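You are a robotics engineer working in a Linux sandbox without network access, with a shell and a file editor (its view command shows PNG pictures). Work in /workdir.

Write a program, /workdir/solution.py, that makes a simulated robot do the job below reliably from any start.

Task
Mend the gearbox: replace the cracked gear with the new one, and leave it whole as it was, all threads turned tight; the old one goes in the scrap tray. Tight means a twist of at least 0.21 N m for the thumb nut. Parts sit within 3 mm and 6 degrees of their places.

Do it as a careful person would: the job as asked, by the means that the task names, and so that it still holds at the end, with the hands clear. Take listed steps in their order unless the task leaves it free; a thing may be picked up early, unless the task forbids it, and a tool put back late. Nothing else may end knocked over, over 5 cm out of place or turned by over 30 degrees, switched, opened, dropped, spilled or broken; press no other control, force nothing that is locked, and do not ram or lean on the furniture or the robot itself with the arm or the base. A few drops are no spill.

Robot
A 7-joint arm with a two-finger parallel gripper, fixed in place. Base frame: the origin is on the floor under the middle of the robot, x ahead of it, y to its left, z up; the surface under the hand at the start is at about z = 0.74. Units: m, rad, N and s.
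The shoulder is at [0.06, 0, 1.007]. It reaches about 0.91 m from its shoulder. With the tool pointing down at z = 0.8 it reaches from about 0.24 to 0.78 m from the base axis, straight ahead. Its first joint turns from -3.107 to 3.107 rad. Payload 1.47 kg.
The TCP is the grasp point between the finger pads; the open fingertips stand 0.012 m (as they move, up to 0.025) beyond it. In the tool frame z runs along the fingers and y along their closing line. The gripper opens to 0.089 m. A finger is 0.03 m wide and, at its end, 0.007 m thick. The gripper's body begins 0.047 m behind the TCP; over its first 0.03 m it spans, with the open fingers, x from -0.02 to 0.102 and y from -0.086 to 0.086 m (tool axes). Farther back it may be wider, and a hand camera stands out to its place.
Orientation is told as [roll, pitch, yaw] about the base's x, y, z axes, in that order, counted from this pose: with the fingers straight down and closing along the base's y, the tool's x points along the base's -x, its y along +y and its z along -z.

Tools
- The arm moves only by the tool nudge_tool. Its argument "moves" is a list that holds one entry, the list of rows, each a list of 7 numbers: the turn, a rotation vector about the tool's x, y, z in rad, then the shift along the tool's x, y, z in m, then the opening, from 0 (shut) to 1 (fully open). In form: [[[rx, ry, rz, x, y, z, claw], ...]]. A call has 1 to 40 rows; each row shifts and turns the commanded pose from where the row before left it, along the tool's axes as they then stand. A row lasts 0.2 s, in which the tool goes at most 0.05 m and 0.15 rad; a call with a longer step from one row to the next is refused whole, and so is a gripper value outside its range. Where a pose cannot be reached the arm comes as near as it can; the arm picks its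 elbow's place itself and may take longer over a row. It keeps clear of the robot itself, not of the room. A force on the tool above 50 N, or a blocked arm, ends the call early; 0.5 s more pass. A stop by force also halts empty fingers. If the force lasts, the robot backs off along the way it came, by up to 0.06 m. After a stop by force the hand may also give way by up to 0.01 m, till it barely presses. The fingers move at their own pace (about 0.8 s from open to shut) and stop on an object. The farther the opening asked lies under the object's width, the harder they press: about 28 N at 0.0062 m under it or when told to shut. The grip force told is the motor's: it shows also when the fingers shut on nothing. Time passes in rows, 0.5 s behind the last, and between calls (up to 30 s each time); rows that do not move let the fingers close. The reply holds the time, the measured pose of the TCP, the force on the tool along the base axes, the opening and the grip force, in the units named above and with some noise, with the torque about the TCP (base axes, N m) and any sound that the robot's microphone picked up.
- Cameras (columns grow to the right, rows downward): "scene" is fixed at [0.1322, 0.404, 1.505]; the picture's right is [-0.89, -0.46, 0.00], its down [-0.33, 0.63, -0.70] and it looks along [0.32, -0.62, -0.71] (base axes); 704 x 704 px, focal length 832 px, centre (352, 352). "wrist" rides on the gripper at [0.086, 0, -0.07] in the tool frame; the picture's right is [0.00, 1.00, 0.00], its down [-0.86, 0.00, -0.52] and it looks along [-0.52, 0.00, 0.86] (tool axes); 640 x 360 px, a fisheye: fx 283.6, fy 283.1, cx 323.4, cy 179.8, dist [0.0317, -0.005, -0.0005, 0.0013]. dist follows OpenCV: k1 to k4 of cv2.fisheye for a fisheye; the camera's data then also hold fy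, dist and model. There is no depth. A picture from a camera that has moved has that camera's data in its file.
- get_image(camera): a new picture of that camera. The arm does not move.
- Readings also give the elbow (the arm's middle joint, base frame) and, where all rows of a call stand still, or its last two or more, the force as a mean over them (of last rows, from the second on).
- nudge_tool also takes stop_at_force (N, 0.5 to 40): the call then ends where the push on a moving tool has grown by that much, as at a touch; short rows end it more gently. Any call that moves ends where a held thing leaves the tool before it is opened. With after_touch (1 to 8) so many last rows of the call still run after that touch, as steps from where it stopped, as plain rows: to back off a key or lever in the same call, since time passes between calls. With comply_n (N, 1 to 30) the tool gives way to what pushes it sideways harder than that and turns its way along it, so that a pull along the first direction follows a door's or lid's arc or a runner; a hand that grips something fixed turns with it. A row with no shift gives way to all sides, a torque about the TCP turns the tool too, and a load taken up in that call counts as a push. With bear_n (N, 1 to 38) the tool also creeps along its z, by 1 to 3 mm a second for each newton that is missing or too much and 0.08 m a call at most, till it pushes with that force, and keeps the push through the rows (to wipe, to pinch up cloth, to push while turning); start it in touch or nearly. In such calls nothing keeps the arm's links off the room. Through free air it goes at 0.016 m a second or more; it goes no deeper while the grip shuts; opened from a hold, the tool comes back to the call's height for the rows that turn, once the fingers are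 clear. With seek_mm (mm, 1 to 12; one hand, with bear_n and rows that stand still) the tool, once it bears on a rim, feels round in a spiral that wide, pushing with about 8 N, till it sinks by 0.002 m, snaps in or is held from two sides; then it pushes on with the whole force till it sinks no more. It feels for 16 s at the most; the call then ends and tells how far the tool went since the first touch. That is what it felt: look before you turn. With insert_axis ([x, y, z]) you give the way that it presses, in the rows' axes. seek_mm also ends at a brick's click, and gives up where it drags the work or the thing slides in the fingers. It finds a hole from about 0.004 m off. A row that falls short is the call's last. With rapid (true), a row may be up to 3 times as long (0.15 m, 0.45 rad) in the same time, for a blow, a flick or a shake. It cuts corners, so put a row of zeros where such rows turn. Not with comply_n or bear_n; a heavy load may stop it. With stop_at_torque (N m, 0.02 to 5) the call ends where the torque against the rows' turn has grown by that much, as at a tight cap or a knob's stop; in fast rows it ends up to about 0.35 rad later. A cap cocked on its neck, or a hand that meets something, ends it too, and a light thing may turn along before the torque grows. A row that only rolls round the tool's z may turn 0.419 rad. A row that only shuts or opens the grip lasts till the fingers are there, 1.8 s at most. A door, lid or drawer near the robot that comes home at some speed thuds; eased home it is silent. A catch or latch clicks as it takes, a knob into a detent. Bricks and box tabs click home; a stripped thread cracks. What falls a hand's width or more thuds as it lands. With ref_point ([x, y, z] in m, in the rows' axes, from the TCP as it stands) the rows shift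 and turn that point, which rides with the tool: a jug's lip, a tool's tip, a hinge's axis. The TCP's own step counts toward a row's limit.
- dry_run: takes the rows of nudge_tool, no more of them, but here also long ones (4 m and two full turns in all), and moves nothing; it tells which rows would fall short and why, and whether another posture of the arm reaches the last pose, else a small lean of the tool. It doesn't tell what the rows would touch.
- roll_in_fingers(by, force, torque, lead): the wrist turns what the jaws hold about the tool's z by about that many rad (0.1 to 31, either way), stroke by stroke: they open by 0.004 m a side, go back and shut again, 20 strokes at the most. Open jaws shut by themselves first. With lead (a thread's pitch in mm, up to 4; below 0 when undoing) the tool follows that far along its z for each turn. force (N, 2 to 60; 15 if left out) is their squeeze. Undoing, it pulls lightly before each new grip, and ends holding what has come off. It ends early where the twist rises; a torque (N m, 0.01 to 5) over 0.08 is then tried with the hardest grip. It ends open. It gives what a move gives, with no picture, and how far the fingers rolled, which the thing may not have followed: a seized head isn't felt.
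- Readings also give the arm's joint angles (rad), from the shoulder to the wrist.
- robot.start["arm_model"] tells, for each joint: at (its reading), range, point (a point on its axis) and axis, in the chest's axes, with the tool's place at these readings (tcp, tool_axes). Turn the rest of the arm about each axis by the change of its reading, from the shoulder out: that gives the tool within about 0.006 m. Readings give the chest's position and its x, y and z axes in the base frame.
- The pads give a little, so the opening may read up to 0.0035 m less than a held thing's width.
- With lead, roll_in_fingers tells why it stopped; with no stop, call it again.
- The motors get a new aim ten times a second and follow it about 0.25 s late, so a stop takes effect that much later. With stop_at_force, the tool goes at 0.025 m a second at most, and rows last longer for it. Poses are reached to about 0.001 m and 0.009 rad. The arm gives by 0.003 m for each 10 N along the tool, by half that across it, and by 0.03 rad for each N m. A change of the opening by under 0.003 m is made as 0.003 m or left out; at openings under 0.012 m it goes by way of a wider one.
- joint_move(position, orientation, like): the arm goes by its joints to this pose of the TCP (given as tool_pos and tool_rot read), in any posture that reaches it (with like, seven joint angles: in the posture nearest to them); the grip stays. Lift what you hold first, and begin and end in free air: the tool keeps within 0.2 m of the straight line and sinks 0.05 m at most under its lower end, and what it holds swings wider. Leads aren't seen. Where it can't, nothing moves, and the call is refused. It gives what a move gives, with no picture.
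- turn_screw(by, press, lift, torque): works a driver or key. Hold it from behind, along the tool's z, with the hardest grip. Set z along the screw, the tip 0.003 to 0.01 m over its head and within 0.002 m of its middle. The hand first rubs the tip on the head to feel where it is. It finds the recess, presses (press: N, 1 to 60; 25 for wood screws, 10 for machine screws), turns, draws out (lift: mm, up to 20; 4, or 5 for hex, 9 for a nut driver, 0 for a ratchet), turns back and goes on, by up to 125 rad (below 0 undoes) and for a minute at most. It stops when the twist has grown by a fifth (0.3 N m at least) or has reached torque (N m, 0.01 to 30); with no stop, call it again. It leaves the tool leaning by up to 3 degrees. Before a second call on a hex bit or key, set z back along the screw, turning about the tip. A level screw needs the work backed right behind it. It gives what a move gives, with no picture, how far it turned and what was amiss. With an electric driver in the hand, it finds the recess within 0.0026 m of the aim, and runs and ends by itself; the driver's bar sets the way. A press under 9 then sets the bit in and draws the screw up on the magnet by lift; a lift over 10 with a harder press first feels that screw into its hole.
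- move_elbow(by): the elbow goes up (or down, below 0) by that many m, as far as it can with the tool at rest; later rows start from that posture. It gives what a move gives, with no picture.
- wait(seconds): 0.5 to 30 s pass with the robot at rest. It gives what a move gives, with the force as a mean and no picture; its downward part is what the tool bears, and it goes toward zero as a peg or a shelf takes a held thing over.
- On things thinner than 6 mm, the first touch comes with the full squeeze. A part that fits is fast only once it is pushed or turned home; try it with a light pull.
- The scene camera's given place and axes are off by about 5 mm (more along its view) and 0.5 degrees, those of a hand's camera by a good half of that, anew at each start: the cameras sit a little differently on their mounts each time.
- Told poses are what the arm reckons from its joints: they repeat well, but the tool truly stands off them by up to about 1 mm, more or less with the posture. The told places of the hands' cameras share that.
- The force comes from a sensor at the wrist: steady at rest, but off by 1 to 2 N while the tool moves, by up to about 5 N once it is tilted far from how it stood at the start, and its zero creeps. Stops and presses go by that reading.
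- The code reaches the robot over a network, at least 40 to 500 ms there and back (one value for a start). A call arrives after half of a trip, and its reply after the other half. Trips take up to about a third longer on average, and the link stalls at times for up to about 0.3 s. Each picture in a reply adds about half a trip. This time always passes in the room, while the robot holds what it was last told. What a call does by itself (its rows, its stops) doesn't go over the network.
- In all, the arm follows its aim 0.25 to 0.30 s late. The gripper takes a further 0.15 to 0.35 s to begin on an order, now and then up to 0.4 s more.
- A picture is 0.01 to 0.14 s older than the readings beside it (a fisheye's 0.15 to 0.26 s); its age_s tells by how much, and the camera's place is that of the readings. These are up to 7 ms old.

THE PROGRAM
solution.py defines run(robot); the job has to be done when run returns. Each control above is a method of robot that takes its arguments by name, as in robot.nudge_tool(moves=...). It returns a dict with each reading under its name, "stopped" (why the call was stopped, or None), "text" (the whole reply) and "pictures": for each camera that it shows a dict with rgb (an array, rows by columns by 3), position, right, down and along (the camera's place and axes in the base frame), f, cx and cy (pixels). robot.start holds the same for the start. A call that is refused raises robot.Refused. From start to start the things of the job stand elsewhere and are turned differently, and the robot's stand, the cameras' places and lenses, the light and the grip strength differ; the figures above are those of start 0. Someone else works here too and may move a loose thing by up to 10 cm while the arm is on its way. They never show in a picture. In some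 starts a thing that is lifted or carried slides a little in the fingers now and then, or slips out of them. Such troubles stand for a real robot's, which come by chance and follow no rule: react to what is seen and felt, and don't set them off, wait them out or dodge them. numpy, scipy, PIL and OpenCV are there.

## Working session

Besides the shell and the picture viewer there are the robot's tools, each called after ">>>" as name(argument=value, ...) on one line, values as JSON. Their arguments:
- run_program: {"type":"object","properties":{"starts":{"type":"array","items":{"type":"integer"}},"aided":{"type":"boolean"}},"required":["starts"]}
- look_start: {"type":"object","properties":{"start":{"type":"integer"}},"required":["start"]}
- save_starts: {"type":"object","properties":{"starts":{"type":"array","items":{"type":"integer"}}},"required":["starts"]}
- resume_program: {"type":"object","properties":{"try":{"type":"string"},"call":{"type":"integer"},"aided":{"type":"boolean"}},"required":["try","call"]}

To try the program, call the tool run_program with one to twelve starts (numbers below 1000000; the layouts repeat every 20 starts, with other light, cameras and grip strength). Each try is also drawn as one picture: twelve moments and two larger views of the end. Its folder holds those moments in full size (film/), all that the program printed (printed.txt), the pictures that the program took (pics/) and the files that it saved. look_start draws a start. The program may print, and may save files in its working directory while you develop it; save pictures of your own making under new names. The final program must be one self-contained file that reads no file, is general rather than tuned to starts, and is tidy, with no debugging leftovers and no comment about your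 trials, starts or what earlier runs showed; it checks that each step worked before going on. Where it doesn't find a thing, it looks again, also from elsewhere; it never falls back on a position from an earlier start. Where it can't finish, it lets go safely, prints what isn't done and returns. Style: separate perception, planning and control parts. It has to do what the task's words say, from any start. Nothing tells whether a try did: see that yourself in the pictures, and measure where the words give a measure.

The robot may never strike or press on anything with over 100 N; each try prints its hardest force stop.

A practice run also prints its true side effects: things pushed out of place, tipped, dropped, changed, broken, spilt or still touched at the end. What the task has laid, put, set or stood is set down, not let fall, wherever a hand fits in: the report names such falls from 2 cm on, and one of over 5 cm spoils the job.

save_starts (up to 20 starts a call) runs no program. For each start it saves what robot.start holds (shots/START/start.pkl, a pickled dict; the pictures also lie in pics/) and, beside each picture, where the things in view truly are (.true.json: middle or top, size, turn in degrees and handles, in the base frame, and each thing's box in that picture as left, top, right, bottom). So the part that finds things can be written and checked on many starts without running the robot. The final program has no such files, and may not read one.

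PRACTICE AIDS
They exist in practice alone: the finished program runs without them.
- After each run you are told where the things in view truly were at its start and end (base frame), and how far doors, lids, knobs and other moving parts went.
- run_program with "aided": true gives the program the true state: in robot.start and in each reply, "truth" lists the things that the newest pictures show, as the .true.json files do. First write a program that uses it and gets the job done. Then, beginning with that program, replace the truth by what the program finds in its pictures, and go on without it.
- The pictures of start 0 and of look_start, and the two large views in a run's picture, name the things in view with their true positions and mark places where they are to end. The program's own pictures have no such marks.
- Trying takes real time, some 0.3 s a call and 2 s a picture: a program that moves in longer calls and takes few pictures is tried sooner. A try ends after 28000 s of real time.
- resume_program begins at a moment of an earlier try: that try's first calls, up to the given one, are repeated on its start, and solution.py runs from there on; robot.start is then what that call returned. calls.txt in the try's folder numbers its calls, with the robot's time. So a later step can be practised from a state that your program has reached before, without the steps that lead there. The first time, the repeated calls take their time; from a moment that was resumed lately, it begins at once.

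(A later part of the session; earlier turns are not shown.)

```bash
cd /workdir && ls -la . dev runs shots | head -120 && cat dev/lib0.py && cat dev/e9.py && cat dev/mont.py
```

```text
.:
total 40
drwxr-xr-x  8 agent agent 4096 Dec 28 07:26 .
drwxr-xr-x 22 root  root  4096 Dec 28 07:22 ..
drwxr-xr-x  2 agent agent 4096 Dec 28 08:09 dev
drwxr-xr-x  2 agent agent 4096 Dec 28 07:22 pics
drwxr-xr-x 18 agent agent 4096 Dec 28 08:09 runs
drwxr-xr-x 22 agent agent 4096 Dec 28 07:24 shots
-rw-r--r--  1 agent agent 5122 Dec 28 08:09 solution.py
drwxr-xr-x  3 agent agent 4096 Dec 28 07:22 start0
drwxr-xr-x  2 agent agent 4096 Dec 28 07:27 view

dev:
total 52
drwxr-xr-x 2 agent agent 4096 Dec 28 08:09 .
drwxr-xr-x 8 agent agent 4096 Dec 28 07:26 ..
-rw-r--r-- 1 agent agent 1122 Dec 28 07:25 e1.py
-rw-r--r-- 1 agent agent 1110 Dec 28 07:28 e2.py
-rw-r--r-- 1 agent agent 1156 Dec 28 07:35 e3.py
-rw-r--r-- 1 agent agent 1417 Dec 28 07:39 e4.py
-rw-r--r-- 1 agent agent 1758 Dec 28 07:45 e5.py
-rw-r--r-- 1 agent agent 1365 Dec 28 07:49 e6.py
-rw-r--r-- 1 agent agent 1140 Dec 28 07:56 e7.py
-rw-r--r-- 1 agent agent 1683 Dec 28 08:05 e8.py
-rw-r--r-- 1 agent agent 1780 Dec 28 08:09 e9.py
-rw-r--r-- 1 agent agent 3342 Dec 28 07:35 lib0.py
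-rw-r--r-- 1 agent agent 1018 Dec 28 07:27 mont.py

runs:
total 72
drwxr-xr-x 18 agent agent 4096 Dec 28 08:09 .
drwxr-xr-x  8 agent agent 4096 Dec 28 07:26 ..
drwxr-xr-x  4 agent agent 4096 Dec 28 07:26 002_start0
drwxr-xr-x  4 agent agent 4096 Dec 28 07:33 003_start0
drwxr-xr-x  4 agent agent 4096 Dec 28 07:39 004_start0
drwxr-xr-x  4 agent agent 4096 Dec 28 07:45 005_start0
drwxr-xr-x  4 agent agent 4096 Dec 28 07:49 006_start0
drwxr-xr-x  4 agent agent 4096 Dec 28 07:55 007_start0
drwxr-xr-x  4 agent agent 4096 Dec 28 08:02 008_start0
drwxr-xr-x  4 agent agent 4096 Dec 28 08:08 009_start0
drwxr-xr-x  4 agent agent 4096 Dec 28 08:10 010_start1
drwxr-xr-x  4 agent agent 4096 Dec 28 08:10 010_start10
drwxr-xr-x  4 agent agent 4096 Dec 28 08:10 010_start15
drwxr-xr-x  4 agent agent 4096 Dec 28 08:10 010_start16
drwxr-xr-x  4 agent agent 4096 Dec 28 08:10 010_start2
drwxr-xr-x  4 agent agent 4096 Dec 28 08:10 010_start4
drwxr-xr-x  4 agent agent 4096 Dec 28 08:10 010_start5
drwxr-xr-x  4 agent agent 4096 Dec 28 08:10 010_start8

shots:
total 88
drwxr-xr-x 22 agent agent 4096 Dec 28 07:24 .
drwxr-xr-x  8 agent agent 4096 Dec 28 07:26 ..
drwxr-xr-x  3 agent agent 4096 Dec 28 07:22 0
drwxr-xr-x  3 agent agent 4096 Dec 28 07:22 1
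drwxr-xr-x  3 agent agent 4096 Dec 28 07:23 10
drwxr-xr-x  3 agent agent 4096 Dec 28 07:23 11
drwxr-xr-x  3 agent agent 4096 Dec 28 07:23 12
drwxr-xr-x  3 agent agent 4096 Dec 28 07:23 13
drwxr-xr-x  3 agent agent 4096 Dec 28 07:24 14
drwxr-xr-x  3 agent agent 4096 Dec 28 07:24 15
drwxr-xr-x  3 agent agent 4096 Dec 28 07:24 16
drwxr-xr-x  3 agent agent 4096 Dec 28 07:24 17
drwxr-xr-x  3 agent agent 4096 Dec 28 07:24 18
drwxr-xr-x  3 agent agent 4096 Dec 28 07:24 19
drwxr-xr-x  3 agent agent 4096 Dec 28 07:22 2
drwxr-xr-x  3 agent agent 4096 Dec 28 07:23 3
drwxr-xr-x  3 agent agent 4096 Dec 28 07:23 4
drwxr-xr-x  3 agent agent 4096 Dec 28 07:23 5
drwxr-xr-x  3 agent agent 4096 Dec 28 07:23 6
drwxr-xr-x  3 agent agent 4096 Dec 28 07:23 7
drwxr-xr-x  3 agent agent 4096 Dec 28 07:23 8
drwxr-xr-x  3 agent agent 4096 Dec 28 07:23 9
import numpy as np, pickle, time
from scipy.spatial.transform import Rotation as Rot
R0=np.diag([-1.,1.,-1.])
def rot_of(rpy): return Rot.from_euler('xyz',rpy).as_matrix()@R0
def down(yaw): return rot_of([0,0,yaw])
class Arm:
    def __init__(s,robot):
        s.r=robot; s.last=robot.start; s.log=[]; s.n=0
        if 'tool_pos' not in s.last: s.last=robot.wait(seconds=0.5)
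        s.claw=min(1.0,s.last['grip_width']/0.089) if s.last['gripper_force']<5 else 0.0
        s.sync()
    def sync(s):
        s.cp=s.p; s.cR=s.R
    @property
    def p(s): return np.array(s.last['tool_pos'],float)
    @property
    def R(s): return rot_of(s.last['tool_rot'])
    @property
    def q7(s): return s.last['joint angles'][6]
    @property
    def F(s): return np.array(s.last.get('mean force',s.last['ft_force']))
    def note(s,name,r,full=False):
        s.last=r; s.n+=1
        if full: print(s.n,name,'\n',r['text'],'\nKEYS',list(r.keys()),list(r.get('pictures',{}).keys()))
        else:
            extra=[l for l in r['text'].split('\n') if not l.startswith(('clock','tool_','ft_','grip','joint','elbow','chest','mean force'))]
            print(s.n,name,'t',r['clock'],'p',r['tool_pos'],'r',r['tool_rot'],'F',r.get('mean force',r['ft_force']),'T',r['ft_torque'],'w',r['grip_width'],r['gripper_force'],'q7',s.q7,r['stopped'] or '',extra or '')
        return r
    def send(s,name,rows,**kw):
        s.n+=0
        r=s.note(name,s.r.nudge_tool(moves=[[[float(v) for v in x] for x in rows]],**kw))
        for x in rows:
            s.cp=s.cp+s.cR@np.array(x[3:6]); s.cR=s.cR@Rot.from_rotvec(x[:3]).as_matrix()
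        if r['stopped'] or 'out of reach' in r['text'] or 'bear_n' in kw or 'comply_n' in kw: s.sync()
        return r
    def rows(s,p,R,claw,step=0.04,turn=0.14,n=None):
        p0,Ra=s.cp,s.cR
        rv=Rot.from_matrix(Ra.T@R).as_rotvec()
        n=n or max(1,int(np.ceil(max(np.linalg.norm(p-p0)/step,np.linalg.norm(rv)/turn))))
        out=[]; Rc=Ra
        for i in range(n):
            out.append([*(rv/n),*(Rc.T@(p-p0)/n),claw]); Rc=Rc@Rot.from_rotvec(rv/n).as_matrix()
        return out
    def go(s,p,R=None,claw=None,step=0.04,hold=2,**kw):
        if claw is not None: s.claw=claw
        rows=s.rows(np.array(p,float),s.cR if R is None else R,s.claw,step)+[[0,0,0,0,0,0,s.claw]]*hold
        return s.send('go %s'%np.round(p,4),rows,**kw)
    def up(s,dz,**kw): return s.go(s.cp+[0,0,dz],**kw)
    def spin(s,ang,dz=0,rate=0.4,hold=2,**kw):
        n=int(np.ceil(abs(ang)/rate))
        return s.send('spin %.2f'%ang,[[0,0,ang/n,0,0,dz/n,s.claw]]*n+[[0,0,0,0,0,0,s.claw]]*hold,**kw)
    def grip(s,claw):
        s.claw=claw
        return s.send('grip',[[0,0,0,0,0,0,claw]])
    def pic(s,tag,cam='wrist'):
        r=s.r.get_image(camera=cam)
        s.log.append(dict(tag=tag,cam=cam,pic=r['pictures'][cam],pos=s.last['tool_pos'],rot=s.last['tool_rot'],w=s.last['grip_width'],truth=r.get('truth')))
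        return r
    def show(s,name,tag=None):
        r=s.pic(tag or name)
        print('   TRUTH',[(t['centre'],t['yaw'],t['tilt']) for t in thing(r['truth'],name)])
        return thing(r['truth'],name)
    def save(s): pickle.dump(s.log,open('log.pkl','wb'))
def thing(truth,name):
    T=truth['things'] if isinstance(truth,dict) else truth
    return [t for t in T if t['name']==name and 'centre' in t]
def wrap(a): return (a+np.pi)%(2*np.pi)-np.pi
def fly(a,p,yaw,claw):
    a.claw=claw
    p=np.array(p,float)
    y0=np.arctan2(-a.cR[1,0],-a.cR[0,0])
    az0=np.arctan2(a.cp[1],a.cp[0]-0.06); az1=np.arctan2(p[1],p[0]-0.06)
    want=wrap(np.pi+az1-yaw)
    d=(az1-az0)-(want-a.q7)
    d=wrap(yaw-y0)+2*np.pi*np.round((d-wrap(yaw-y0))/(2*np.pi))
    n=int(np.ceil(max(abs(d)/0.14,np.linalg.norm(p-a.cp)/0.04,1)))
    if n>30:
        k=np.sign(d)*(abs(d)-1.5); a.spin(-k,hold=0); return fly(a,p,yaw,claw)
    rows=[];Rc=a.cR
    for i in range(n):
        Rn=down(y0+d*(i+1)/n)
        rows.append([*Rot.from_matrix(Rc.T@Rn).as_rotvec(),*(Rc.T@(p-a.cp)/n),claw]); Rc=Rn
    a.send('fly',rows+[[0,0,0,0,0,0,claw]]*2)
def run(robot):
    a=Arm(robot)
    T=robot.start['truth']
    g=np.array(thing(T,'green gear')[0]['centre']); k=np.array(thing(T,'cracked gear')[0]['centre']); c=(g+k)/2; c[2]=0
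    u=(k-g)*[1,1,0]; u/=np.linalg.norm(u); psi=np.arctan2(u[1],u[0]); nrm=np.array([u[1],-u[0],0])
    try:
        fly(a,c-0.1*nrm+[0,0,1.06],psi-1.0,1.0); a.pic('v1')
        fly(a,c-0.03*nrm+[0,0,1.06],psi+np.pi/2,1.0); a.pic('v2'); a.pic('scene','scene')
        fly(a,c+[0,0,0.93],psi+np.pi/2,1.0); a.pic('v3')
        fly(a,c+0.092*u+[0,0,0.875],psi+np.pi,0.6); a.pic('v4')
        fly(a,c+0.092*u+[0,0,0.875],psi,0.6); a.pic('v5')
        fly(a,c+[0,0,0.92],psi-1.0,1.0); a.pic('v6')
        fly(a,c-0.092*u+[0,0,0.875],psi-1.0,0.6); a.pic('v7')
        fly(a,c-0.092*u+[0,0,0.875],psi+2.1,0.6); a.pic('v8')
        a.go(c-0.092*u+[0,0,0.8375]); a.grip(0); a.pic('grip'); a.grip(0.6); a.up(0.06)
        t=np.array(thing(a.log[1]['truth']+a.log[0]['truth']+a.log[2]['truth']+T,'new gear')[0]['centre'])
        fly(a,[t[0],t[1],0.89],psi,0.4); a.pic('new')
    finally: a.save()
import sys,pickle,cv2,numpy as np
def mont(run,tags=None,out='view/m.png',cols=2,scale=1.5,crop=None):
    L=pickle.load(open(f'{run}/log.pkl','rb'))
    ims=[]
    for i,e in enumerate(L):
        if tags and e['tag'] not in tags and str(i) not in tags: continue
        a=e['pic']['rgb'][:,:,::-1]
        if crop: a=a[crop[1]:crop[3],crop[0]:crop[2]]
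        a=cv2.resize(a,None,fx=scale,fy=scale,interpolation=cv2.INTER_CUBIC)
        cv2.putText(a,f"{i} {e['tag']}",(10,25),0,0.8,(0,255,255),2); ims.append(a)
    while len(ims)%cols: ims.append(ims[0]*0)
    cv2.imwrite(out,np.vstack([np.hstack(ims[i:i+cols]) for i in range(0,len(ims),cols)]))
if __name__=='__main__':
    import argparse
    p=argparse.ArgumentParser(); p.add_argument('run'); p.add_argument('tags',nargs='*'); p.add_argument('-c',type=int,default=2); p.add_argument('-s',type=float,default=1.5); p.add_argument('--crop',type=int,nargs=4); p.add_argument('-o',default='view/m.png')
    a=p.parse_args(); mont(a.run,a.tags,a.o,a.c,a.s,a.crop)
```

View /workdir/start0/pics/000_scene.png

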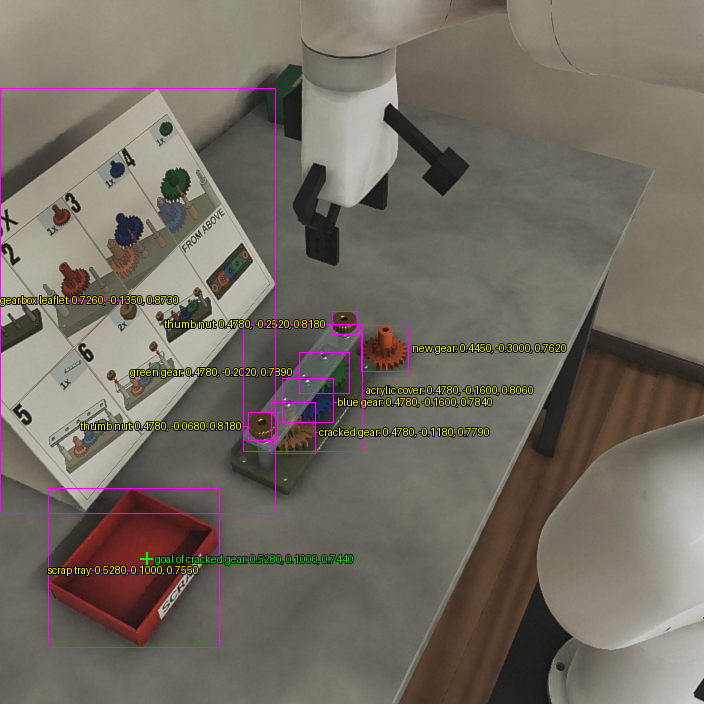

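```bash
cd /workdir && python dev/mont.py runs/010_start1 v1 v2 v3 v4 v5 v6 v7 v8 grip new -c 3 -s 1.0 -o view/a.png && python dev/mont.py runs/010_start10 v1 v2 v3 v4 v5 v6 v7 v8 grip new -c 3 -s 1.0 -o view/b.png; cat shots/0/pics/000_scene.true.json | python -c "
import json,sys
for t in json.load(sys.stdin): print(t)" | head -30
```

```text
time_s
things
```

View /workdir/view/a.png

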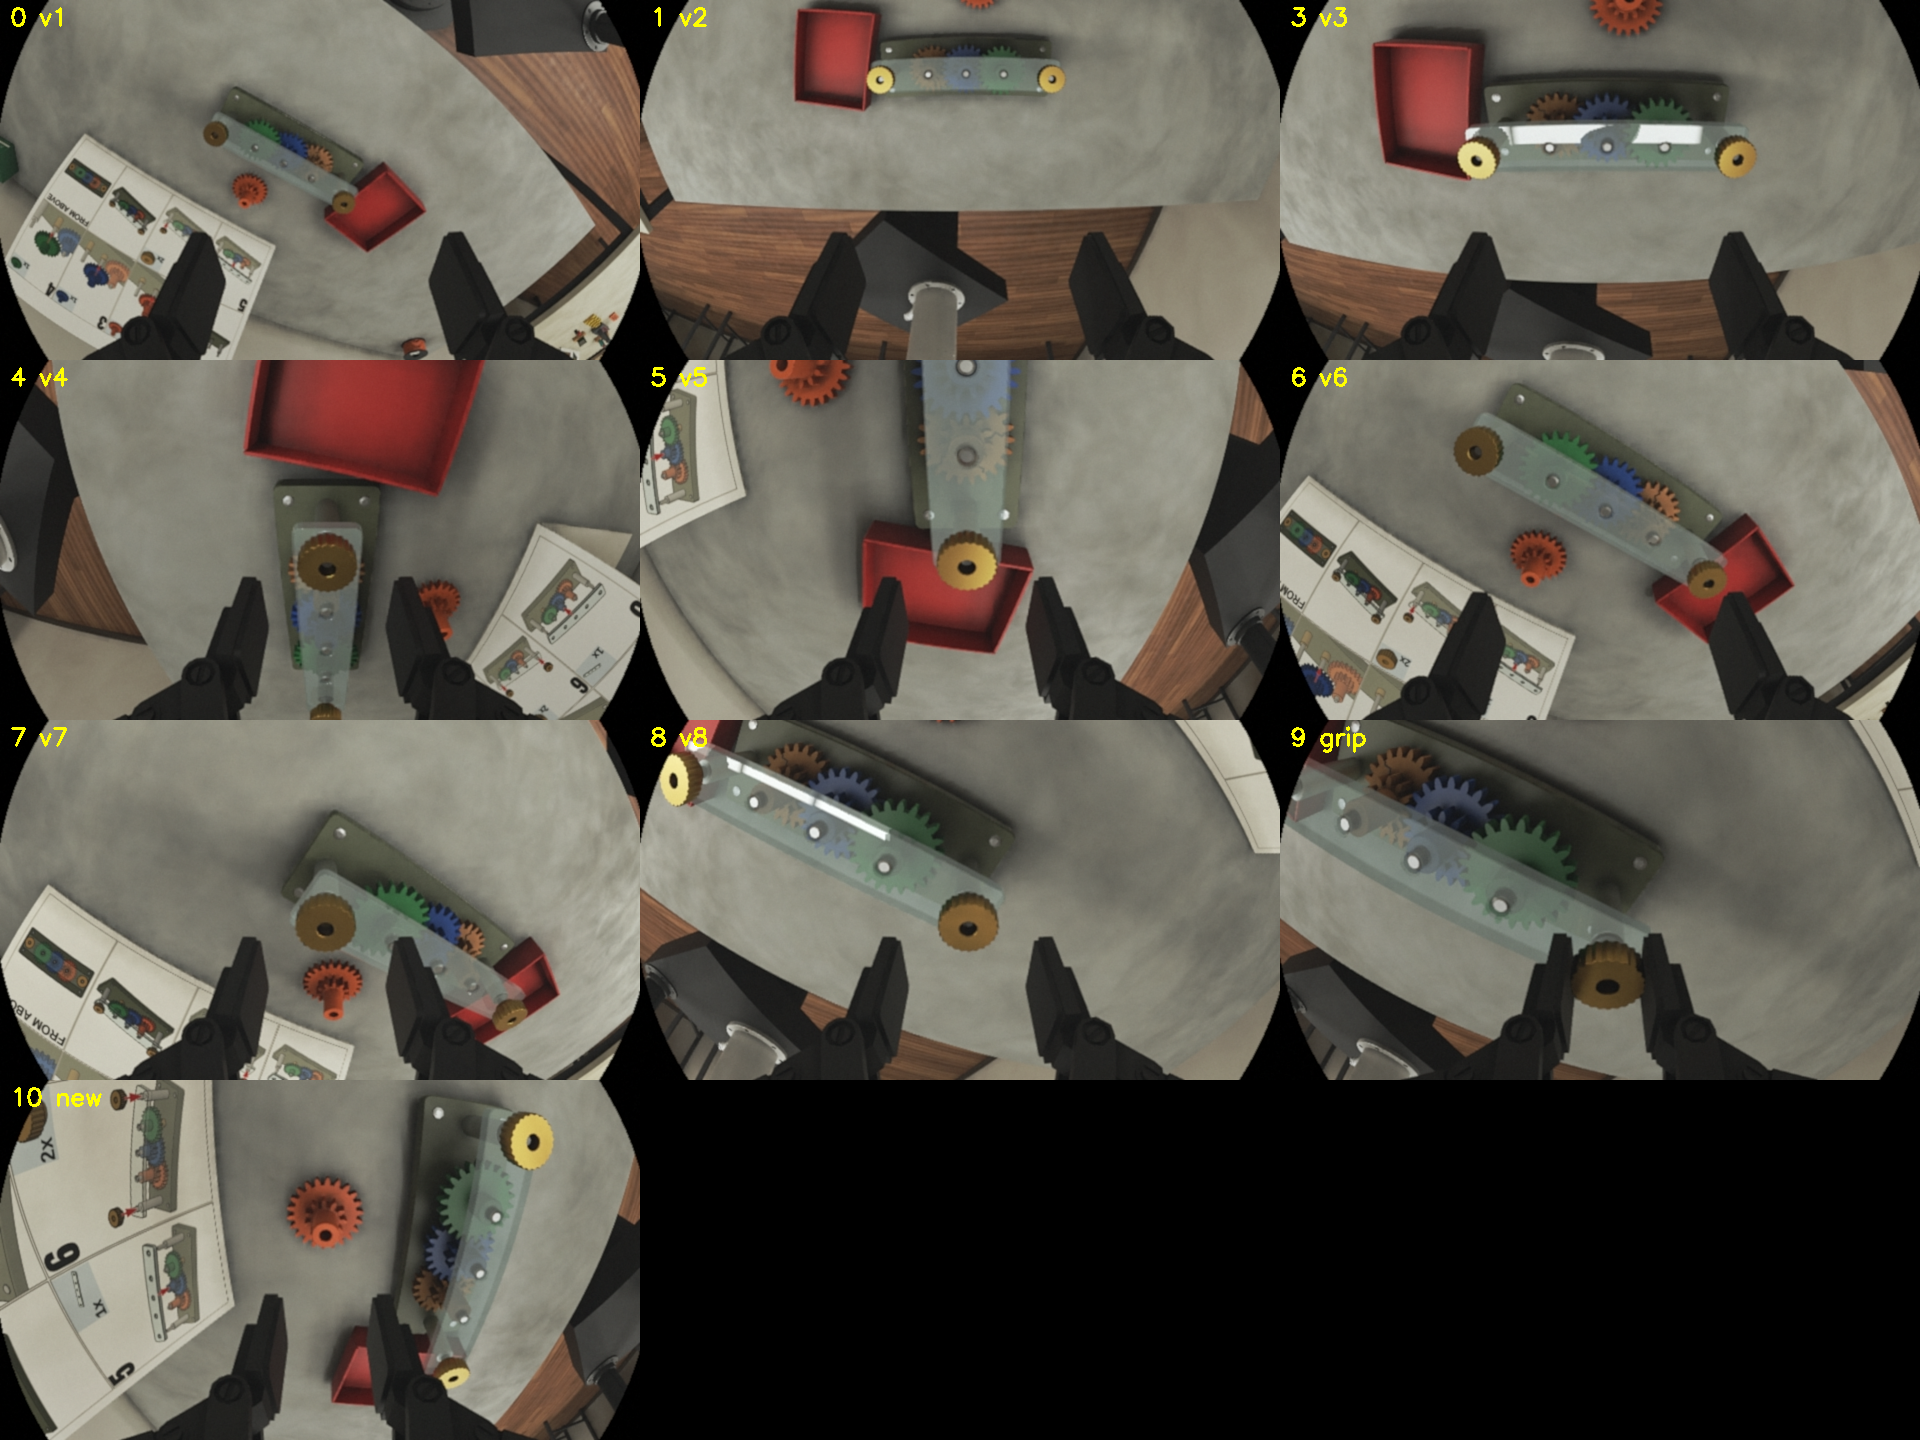

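View /workdir/view/b.png

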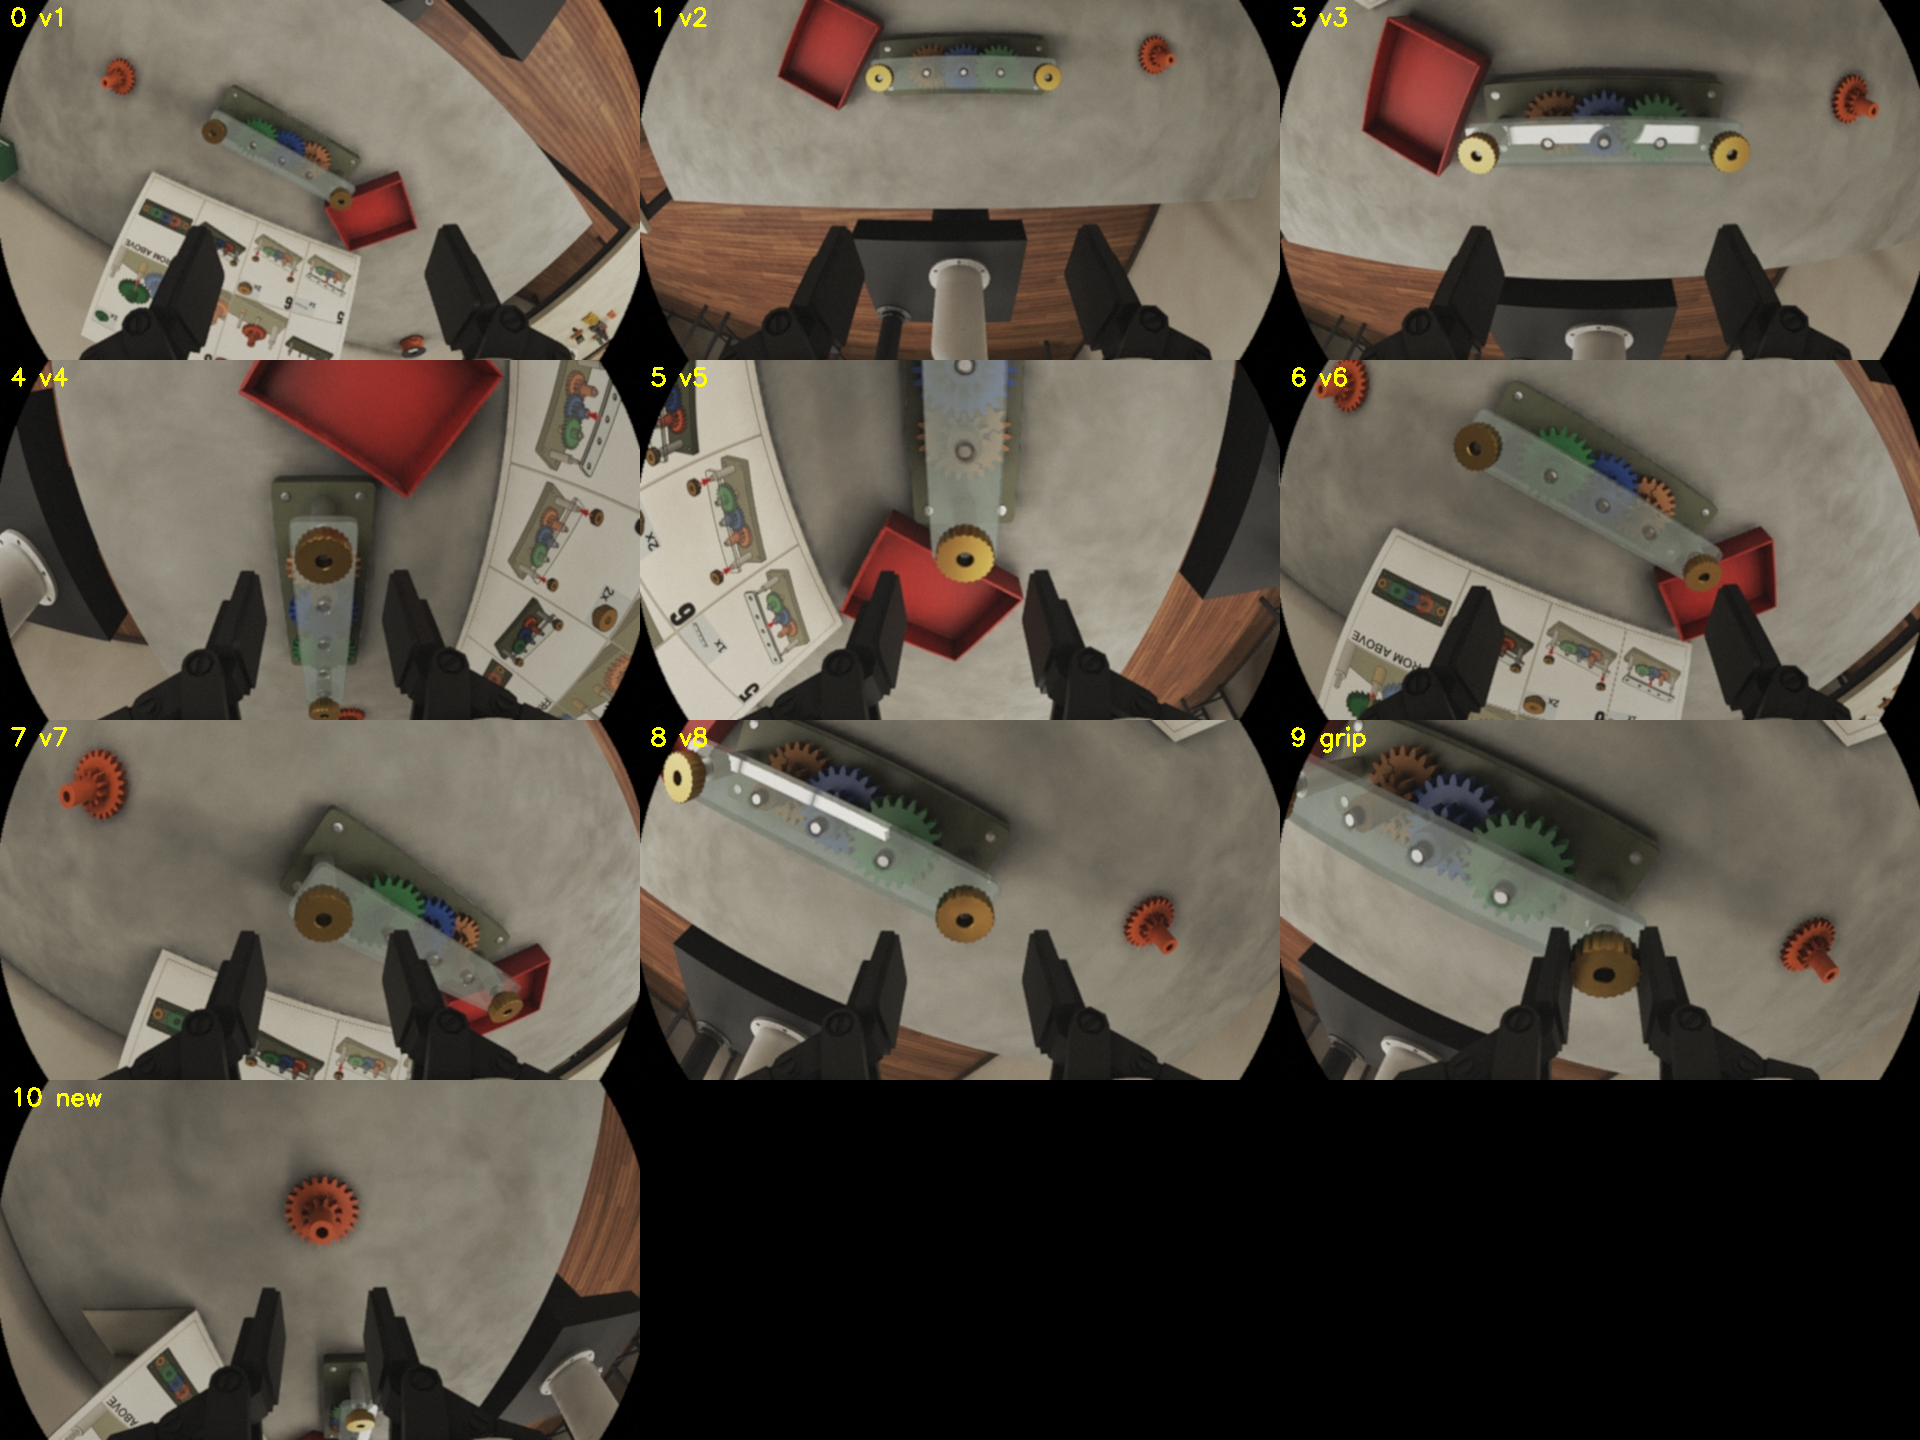

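```bash
cd /workdir && python - <<'E'
import pickle,cv2,numpy as np,json
ims=[]
for s in range(20):
    d=pickle.load(open(f'shots/{s}/start.pkl','rb'))
    a=cv2.resize(d['pictures']['scene']['rgb'][:,:,::-1],(384,384),interpolation=cv2.INTER_AREA).copy()
    cv2.putText(a,str(s),(5,20),0,0.7,(0,255,255),2); ims.append(a)
cv2.imwrite('view/a.png',np.vstack([np.hstack(ims[i:i+5]) for i in range(0,20,5)]))
ims=[]
for s in range(20):
    d=pickle.load(open(f'shots/{s}/start.pkl','rb'))
    a=cv2.resize(d['pictures']['wrist']['rgb'][:,:,::-1],(480,270),interpolation=cv2.INTER_AREA).copy()
    cv2.putText(a,str(s),(5,20),0,0.7,(0,255,255),2); ims.append(a)
    print(s,d['tool_pos'],d['tool_rot'],np.round(d['joint angles'],2), np.round(d['pictures']['scene']['position'],2))
cv2.imwrite('view/b.png',np.vstack([np.hstack(ims[i:i+4]) for i in range(0,20,4)]))
for t in json.load(open('shots/0/pics/000_scene.true.json'))['things']: print(t)
E
```

```text
0 [0.4305, -0.1698, 1.0386] [0.0, 0.0, 0.0] [-0.75 -0.25  0.28  2.09  0.07  1.3   2.65] [0.13 0.4  1.5 ]
1 [0.2018, 0.3457, 1.042] [0.002, -0.002, 0.0] [ 1.14 -0.36  0.04  2.18  0.01  1.31 -1.97] [ 0.49 -0.59  1.73]
2 [0.2461, -0.3312, 1.0669] [0.002, 0.004, 0.0] [-1.06 -0.33  0.01  2.09  0.    1.39  2.08] [0.31 0.39 1.57]
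3 [0.3895, -0.0438, 1.1157] [0.0, 0.002, 0.0] [ 1.17 -0.84 -0.76  2.02 -0.55  1.77 -2.66] [ 0.69 -0.3   1.44]
4 [0.3626, 0.2507, 1.1007] [0.0, 0.0, 0.0] [ 0.75 -0.28 -0.04  1.95 -0.01  1.48 -2.44] [-0.22  0.66  1.48]
5 [0.3519, 0.4015, 1.0996] [0.0, 0.0, 0.0] [ 0.93  0.07  0.01  1.58  0.    1.49 -2.2 ] [ 0.82 -0.49  1.34]
6 [0.3659, -0.2019, 1.1138] [0.0, 0.0, 0.0] [-0.6  -0.36  0.01  1.98  0.    1.52  2.56] [0.1  0.34 1.5 ]
7 [0.39, -0.0743, 1.0534] [0.0, 0.0, 0.0] [-1.56 -0.94  0.85  2.19  0.66  1.66  2.24] [ 0.17 -0.78  1.43]
8 [0.0972, 0.441, 1.0866] [0.0, 0.0, 0.0] [ 1.47 -0.12  0.02  1.83  0.    1.43 -1.66] [ 0.38 -0.31  1.45]
9 [0.3805, 0.0686, 1.0652] [-0.002, 0.0, 0.0] [ 1.21 -0.74 -0.69  2.21 -0.44  1.55 -2.46] [ 0.54 -0.15  1.53]
10 [0.3967, -0.0026, 1.0602] [-0.002, 0.0, 0.0] [ 1.3  -0.91 -0.83  2.18 -0.63  1.66 -2.5 ] [0.01 0.49 1.41]
11 [0.1079, 0.4024, 1.0878] [0.0, 0.0, 0.0] [ 1.45 -0.25  0.    1.95  0.    1.44 -1.69] [ 0.72 -0.15  1.53]
12 [0.4051, 0.1135, 1.0623] [0.003, 0.002, -0.009] [ 1.33 -0.6  -0.76  2.13 -0.4   1.48 -2.43] [ 0.2  -0.48  1.59]
13 [0.3591, 0.1088, 1.0896] [0.0, 0.0, -0.002] [ 1.09 -0.65 -0.51  2.17 -0.3   1.55 -2.46] [ 0.2  -0.76  1.89]
14 [0.3923, 0.0007, 1.0531] [0.0, 0.0, 0.0] [ 1.43 -1.05 -0.85  2.2  -0.72  1.75 -2.38] [ 0.74 -0.25  1.42]
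15 [0.5229, 0.065, 1.0314] [-0.002, 0.0, 0.0] [ 1.75 -0.45 -1.37  1.88 -0.45  1.38 -2.65] [ 0.03 -0.56  1.41]
16 [0.3478, 0.2567, 1.1165] [0.0, 0.0, 0.0] [ 0.76 -0.3  -0.02  1.92 -0.01  1.52 -2.41] [-0.12  0.76  1.43]
17 [0.4831, -0.2072, 1.106] [-0.002, 0.0, 0.0] [-0.46 -0.02  0.    1.66  0.    1.5   2.69] [-0.    0.35  1.57]
18 [0.349, 0.4039, 1.1121] [0.0, 0.0, 0.0] [ 0.94  0.08  0.01  1.53  0.    1.53 -2.19] [ 0.56 -0.25  1.45]
19 [0.4316, -0.1996, 1.0526] [0.0, 0.0, 0.0] [-0.69 -0.2   0.18  2.    0.04  1.34  2.62] [ 0.14 -0.65  1.42]
{'name': 'new gear', 'centre': [0.445, -0.3, 0.762], 'size': [0.059, 0.06, 0.044], 'yaw': -83.0, 'tilt': 0, 'foot_top_z': [0.74, 0.784], 'box': [361, 325, 408, 371]}
{'name': 'blue gear', 'centre': [0.478, -0.16, 0.784], 'size': [0.059, 0.06, 0.034], 'yaw': -90.0, 'tilt': 0, 'foot_top_z': [0.767, 0.801], 'box': [282, 378, 333, 422]}
{'name': 'green gear', 'centre': [0.478, -0.202, 0.789], 'size': [0.059, 0.06, 0.024], 'yaw': -90.0, 'tilt': 0, 'foot_top_z': [0.777, 0.801], 'box': [299, 352, 349, 393]}
{'name': 'acrylic cover', 'centre': [0.478, -0.16, 0.806], 'size': [0.212, 0.038, 0.008], 'yaw': -90.0, 'tilt': 0, 'foot_top_z': [0.802, 0.81], 'box': [243, 324, 362, 451]}
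{'name': 'thumb nut', 'centre': [0.478, -0.068, 0.818], 'size': [0.03, 0.029, 0.017], 'yaw': -90.0, 'tilt': 0, 'foot_top_z': [0.81, 0.827], 'box': [248, 412, 277, 440]}
{'name': 'thumb nut', 'centre': [0.478, -0.252, 0.818], 'size': [0.03, 0.029, 0.017], 'yaw': -90.0, 'tilt': 0, 'foot_top_z': [0.81, 0.827], 'box': [332, 311, 357, 334]}
{'name': 'cracked gear', 'centre': [0.478, -0.118, 0.779], 'size': [0.059, 0.06, 0.044], 'yaw': -90.0, 'tilt': 0, 'foot_top_z': [0.757, 0.801], 'box': [271, 402, 315, 453]}
{'name': 'scrap tray', 'top': [0.528, 0.1, 0.744], 'size': [0.122, 0.102], 'yaw': -90.0}
{'name': 'gearbox leaflet', 'centre': [0.726, -0.135, 0.873], 'size': [0.42, 0.193, 0.265], 'yaw': -88.0, 'tilt': 0, 'foot_top_z': [0.74, 1.005], 'box': [0, 88, 275, 513]}
{'name': 'scrap tray', 'centre': [0.528, 0.1, 0.755], 'size': [0.13, 0.11, 0.03], 'yaw': -90.0, 'tilt': 0, 'foot_top_z': [0.74, 0.77], 'box': [48, 488, 219, 647]}
```

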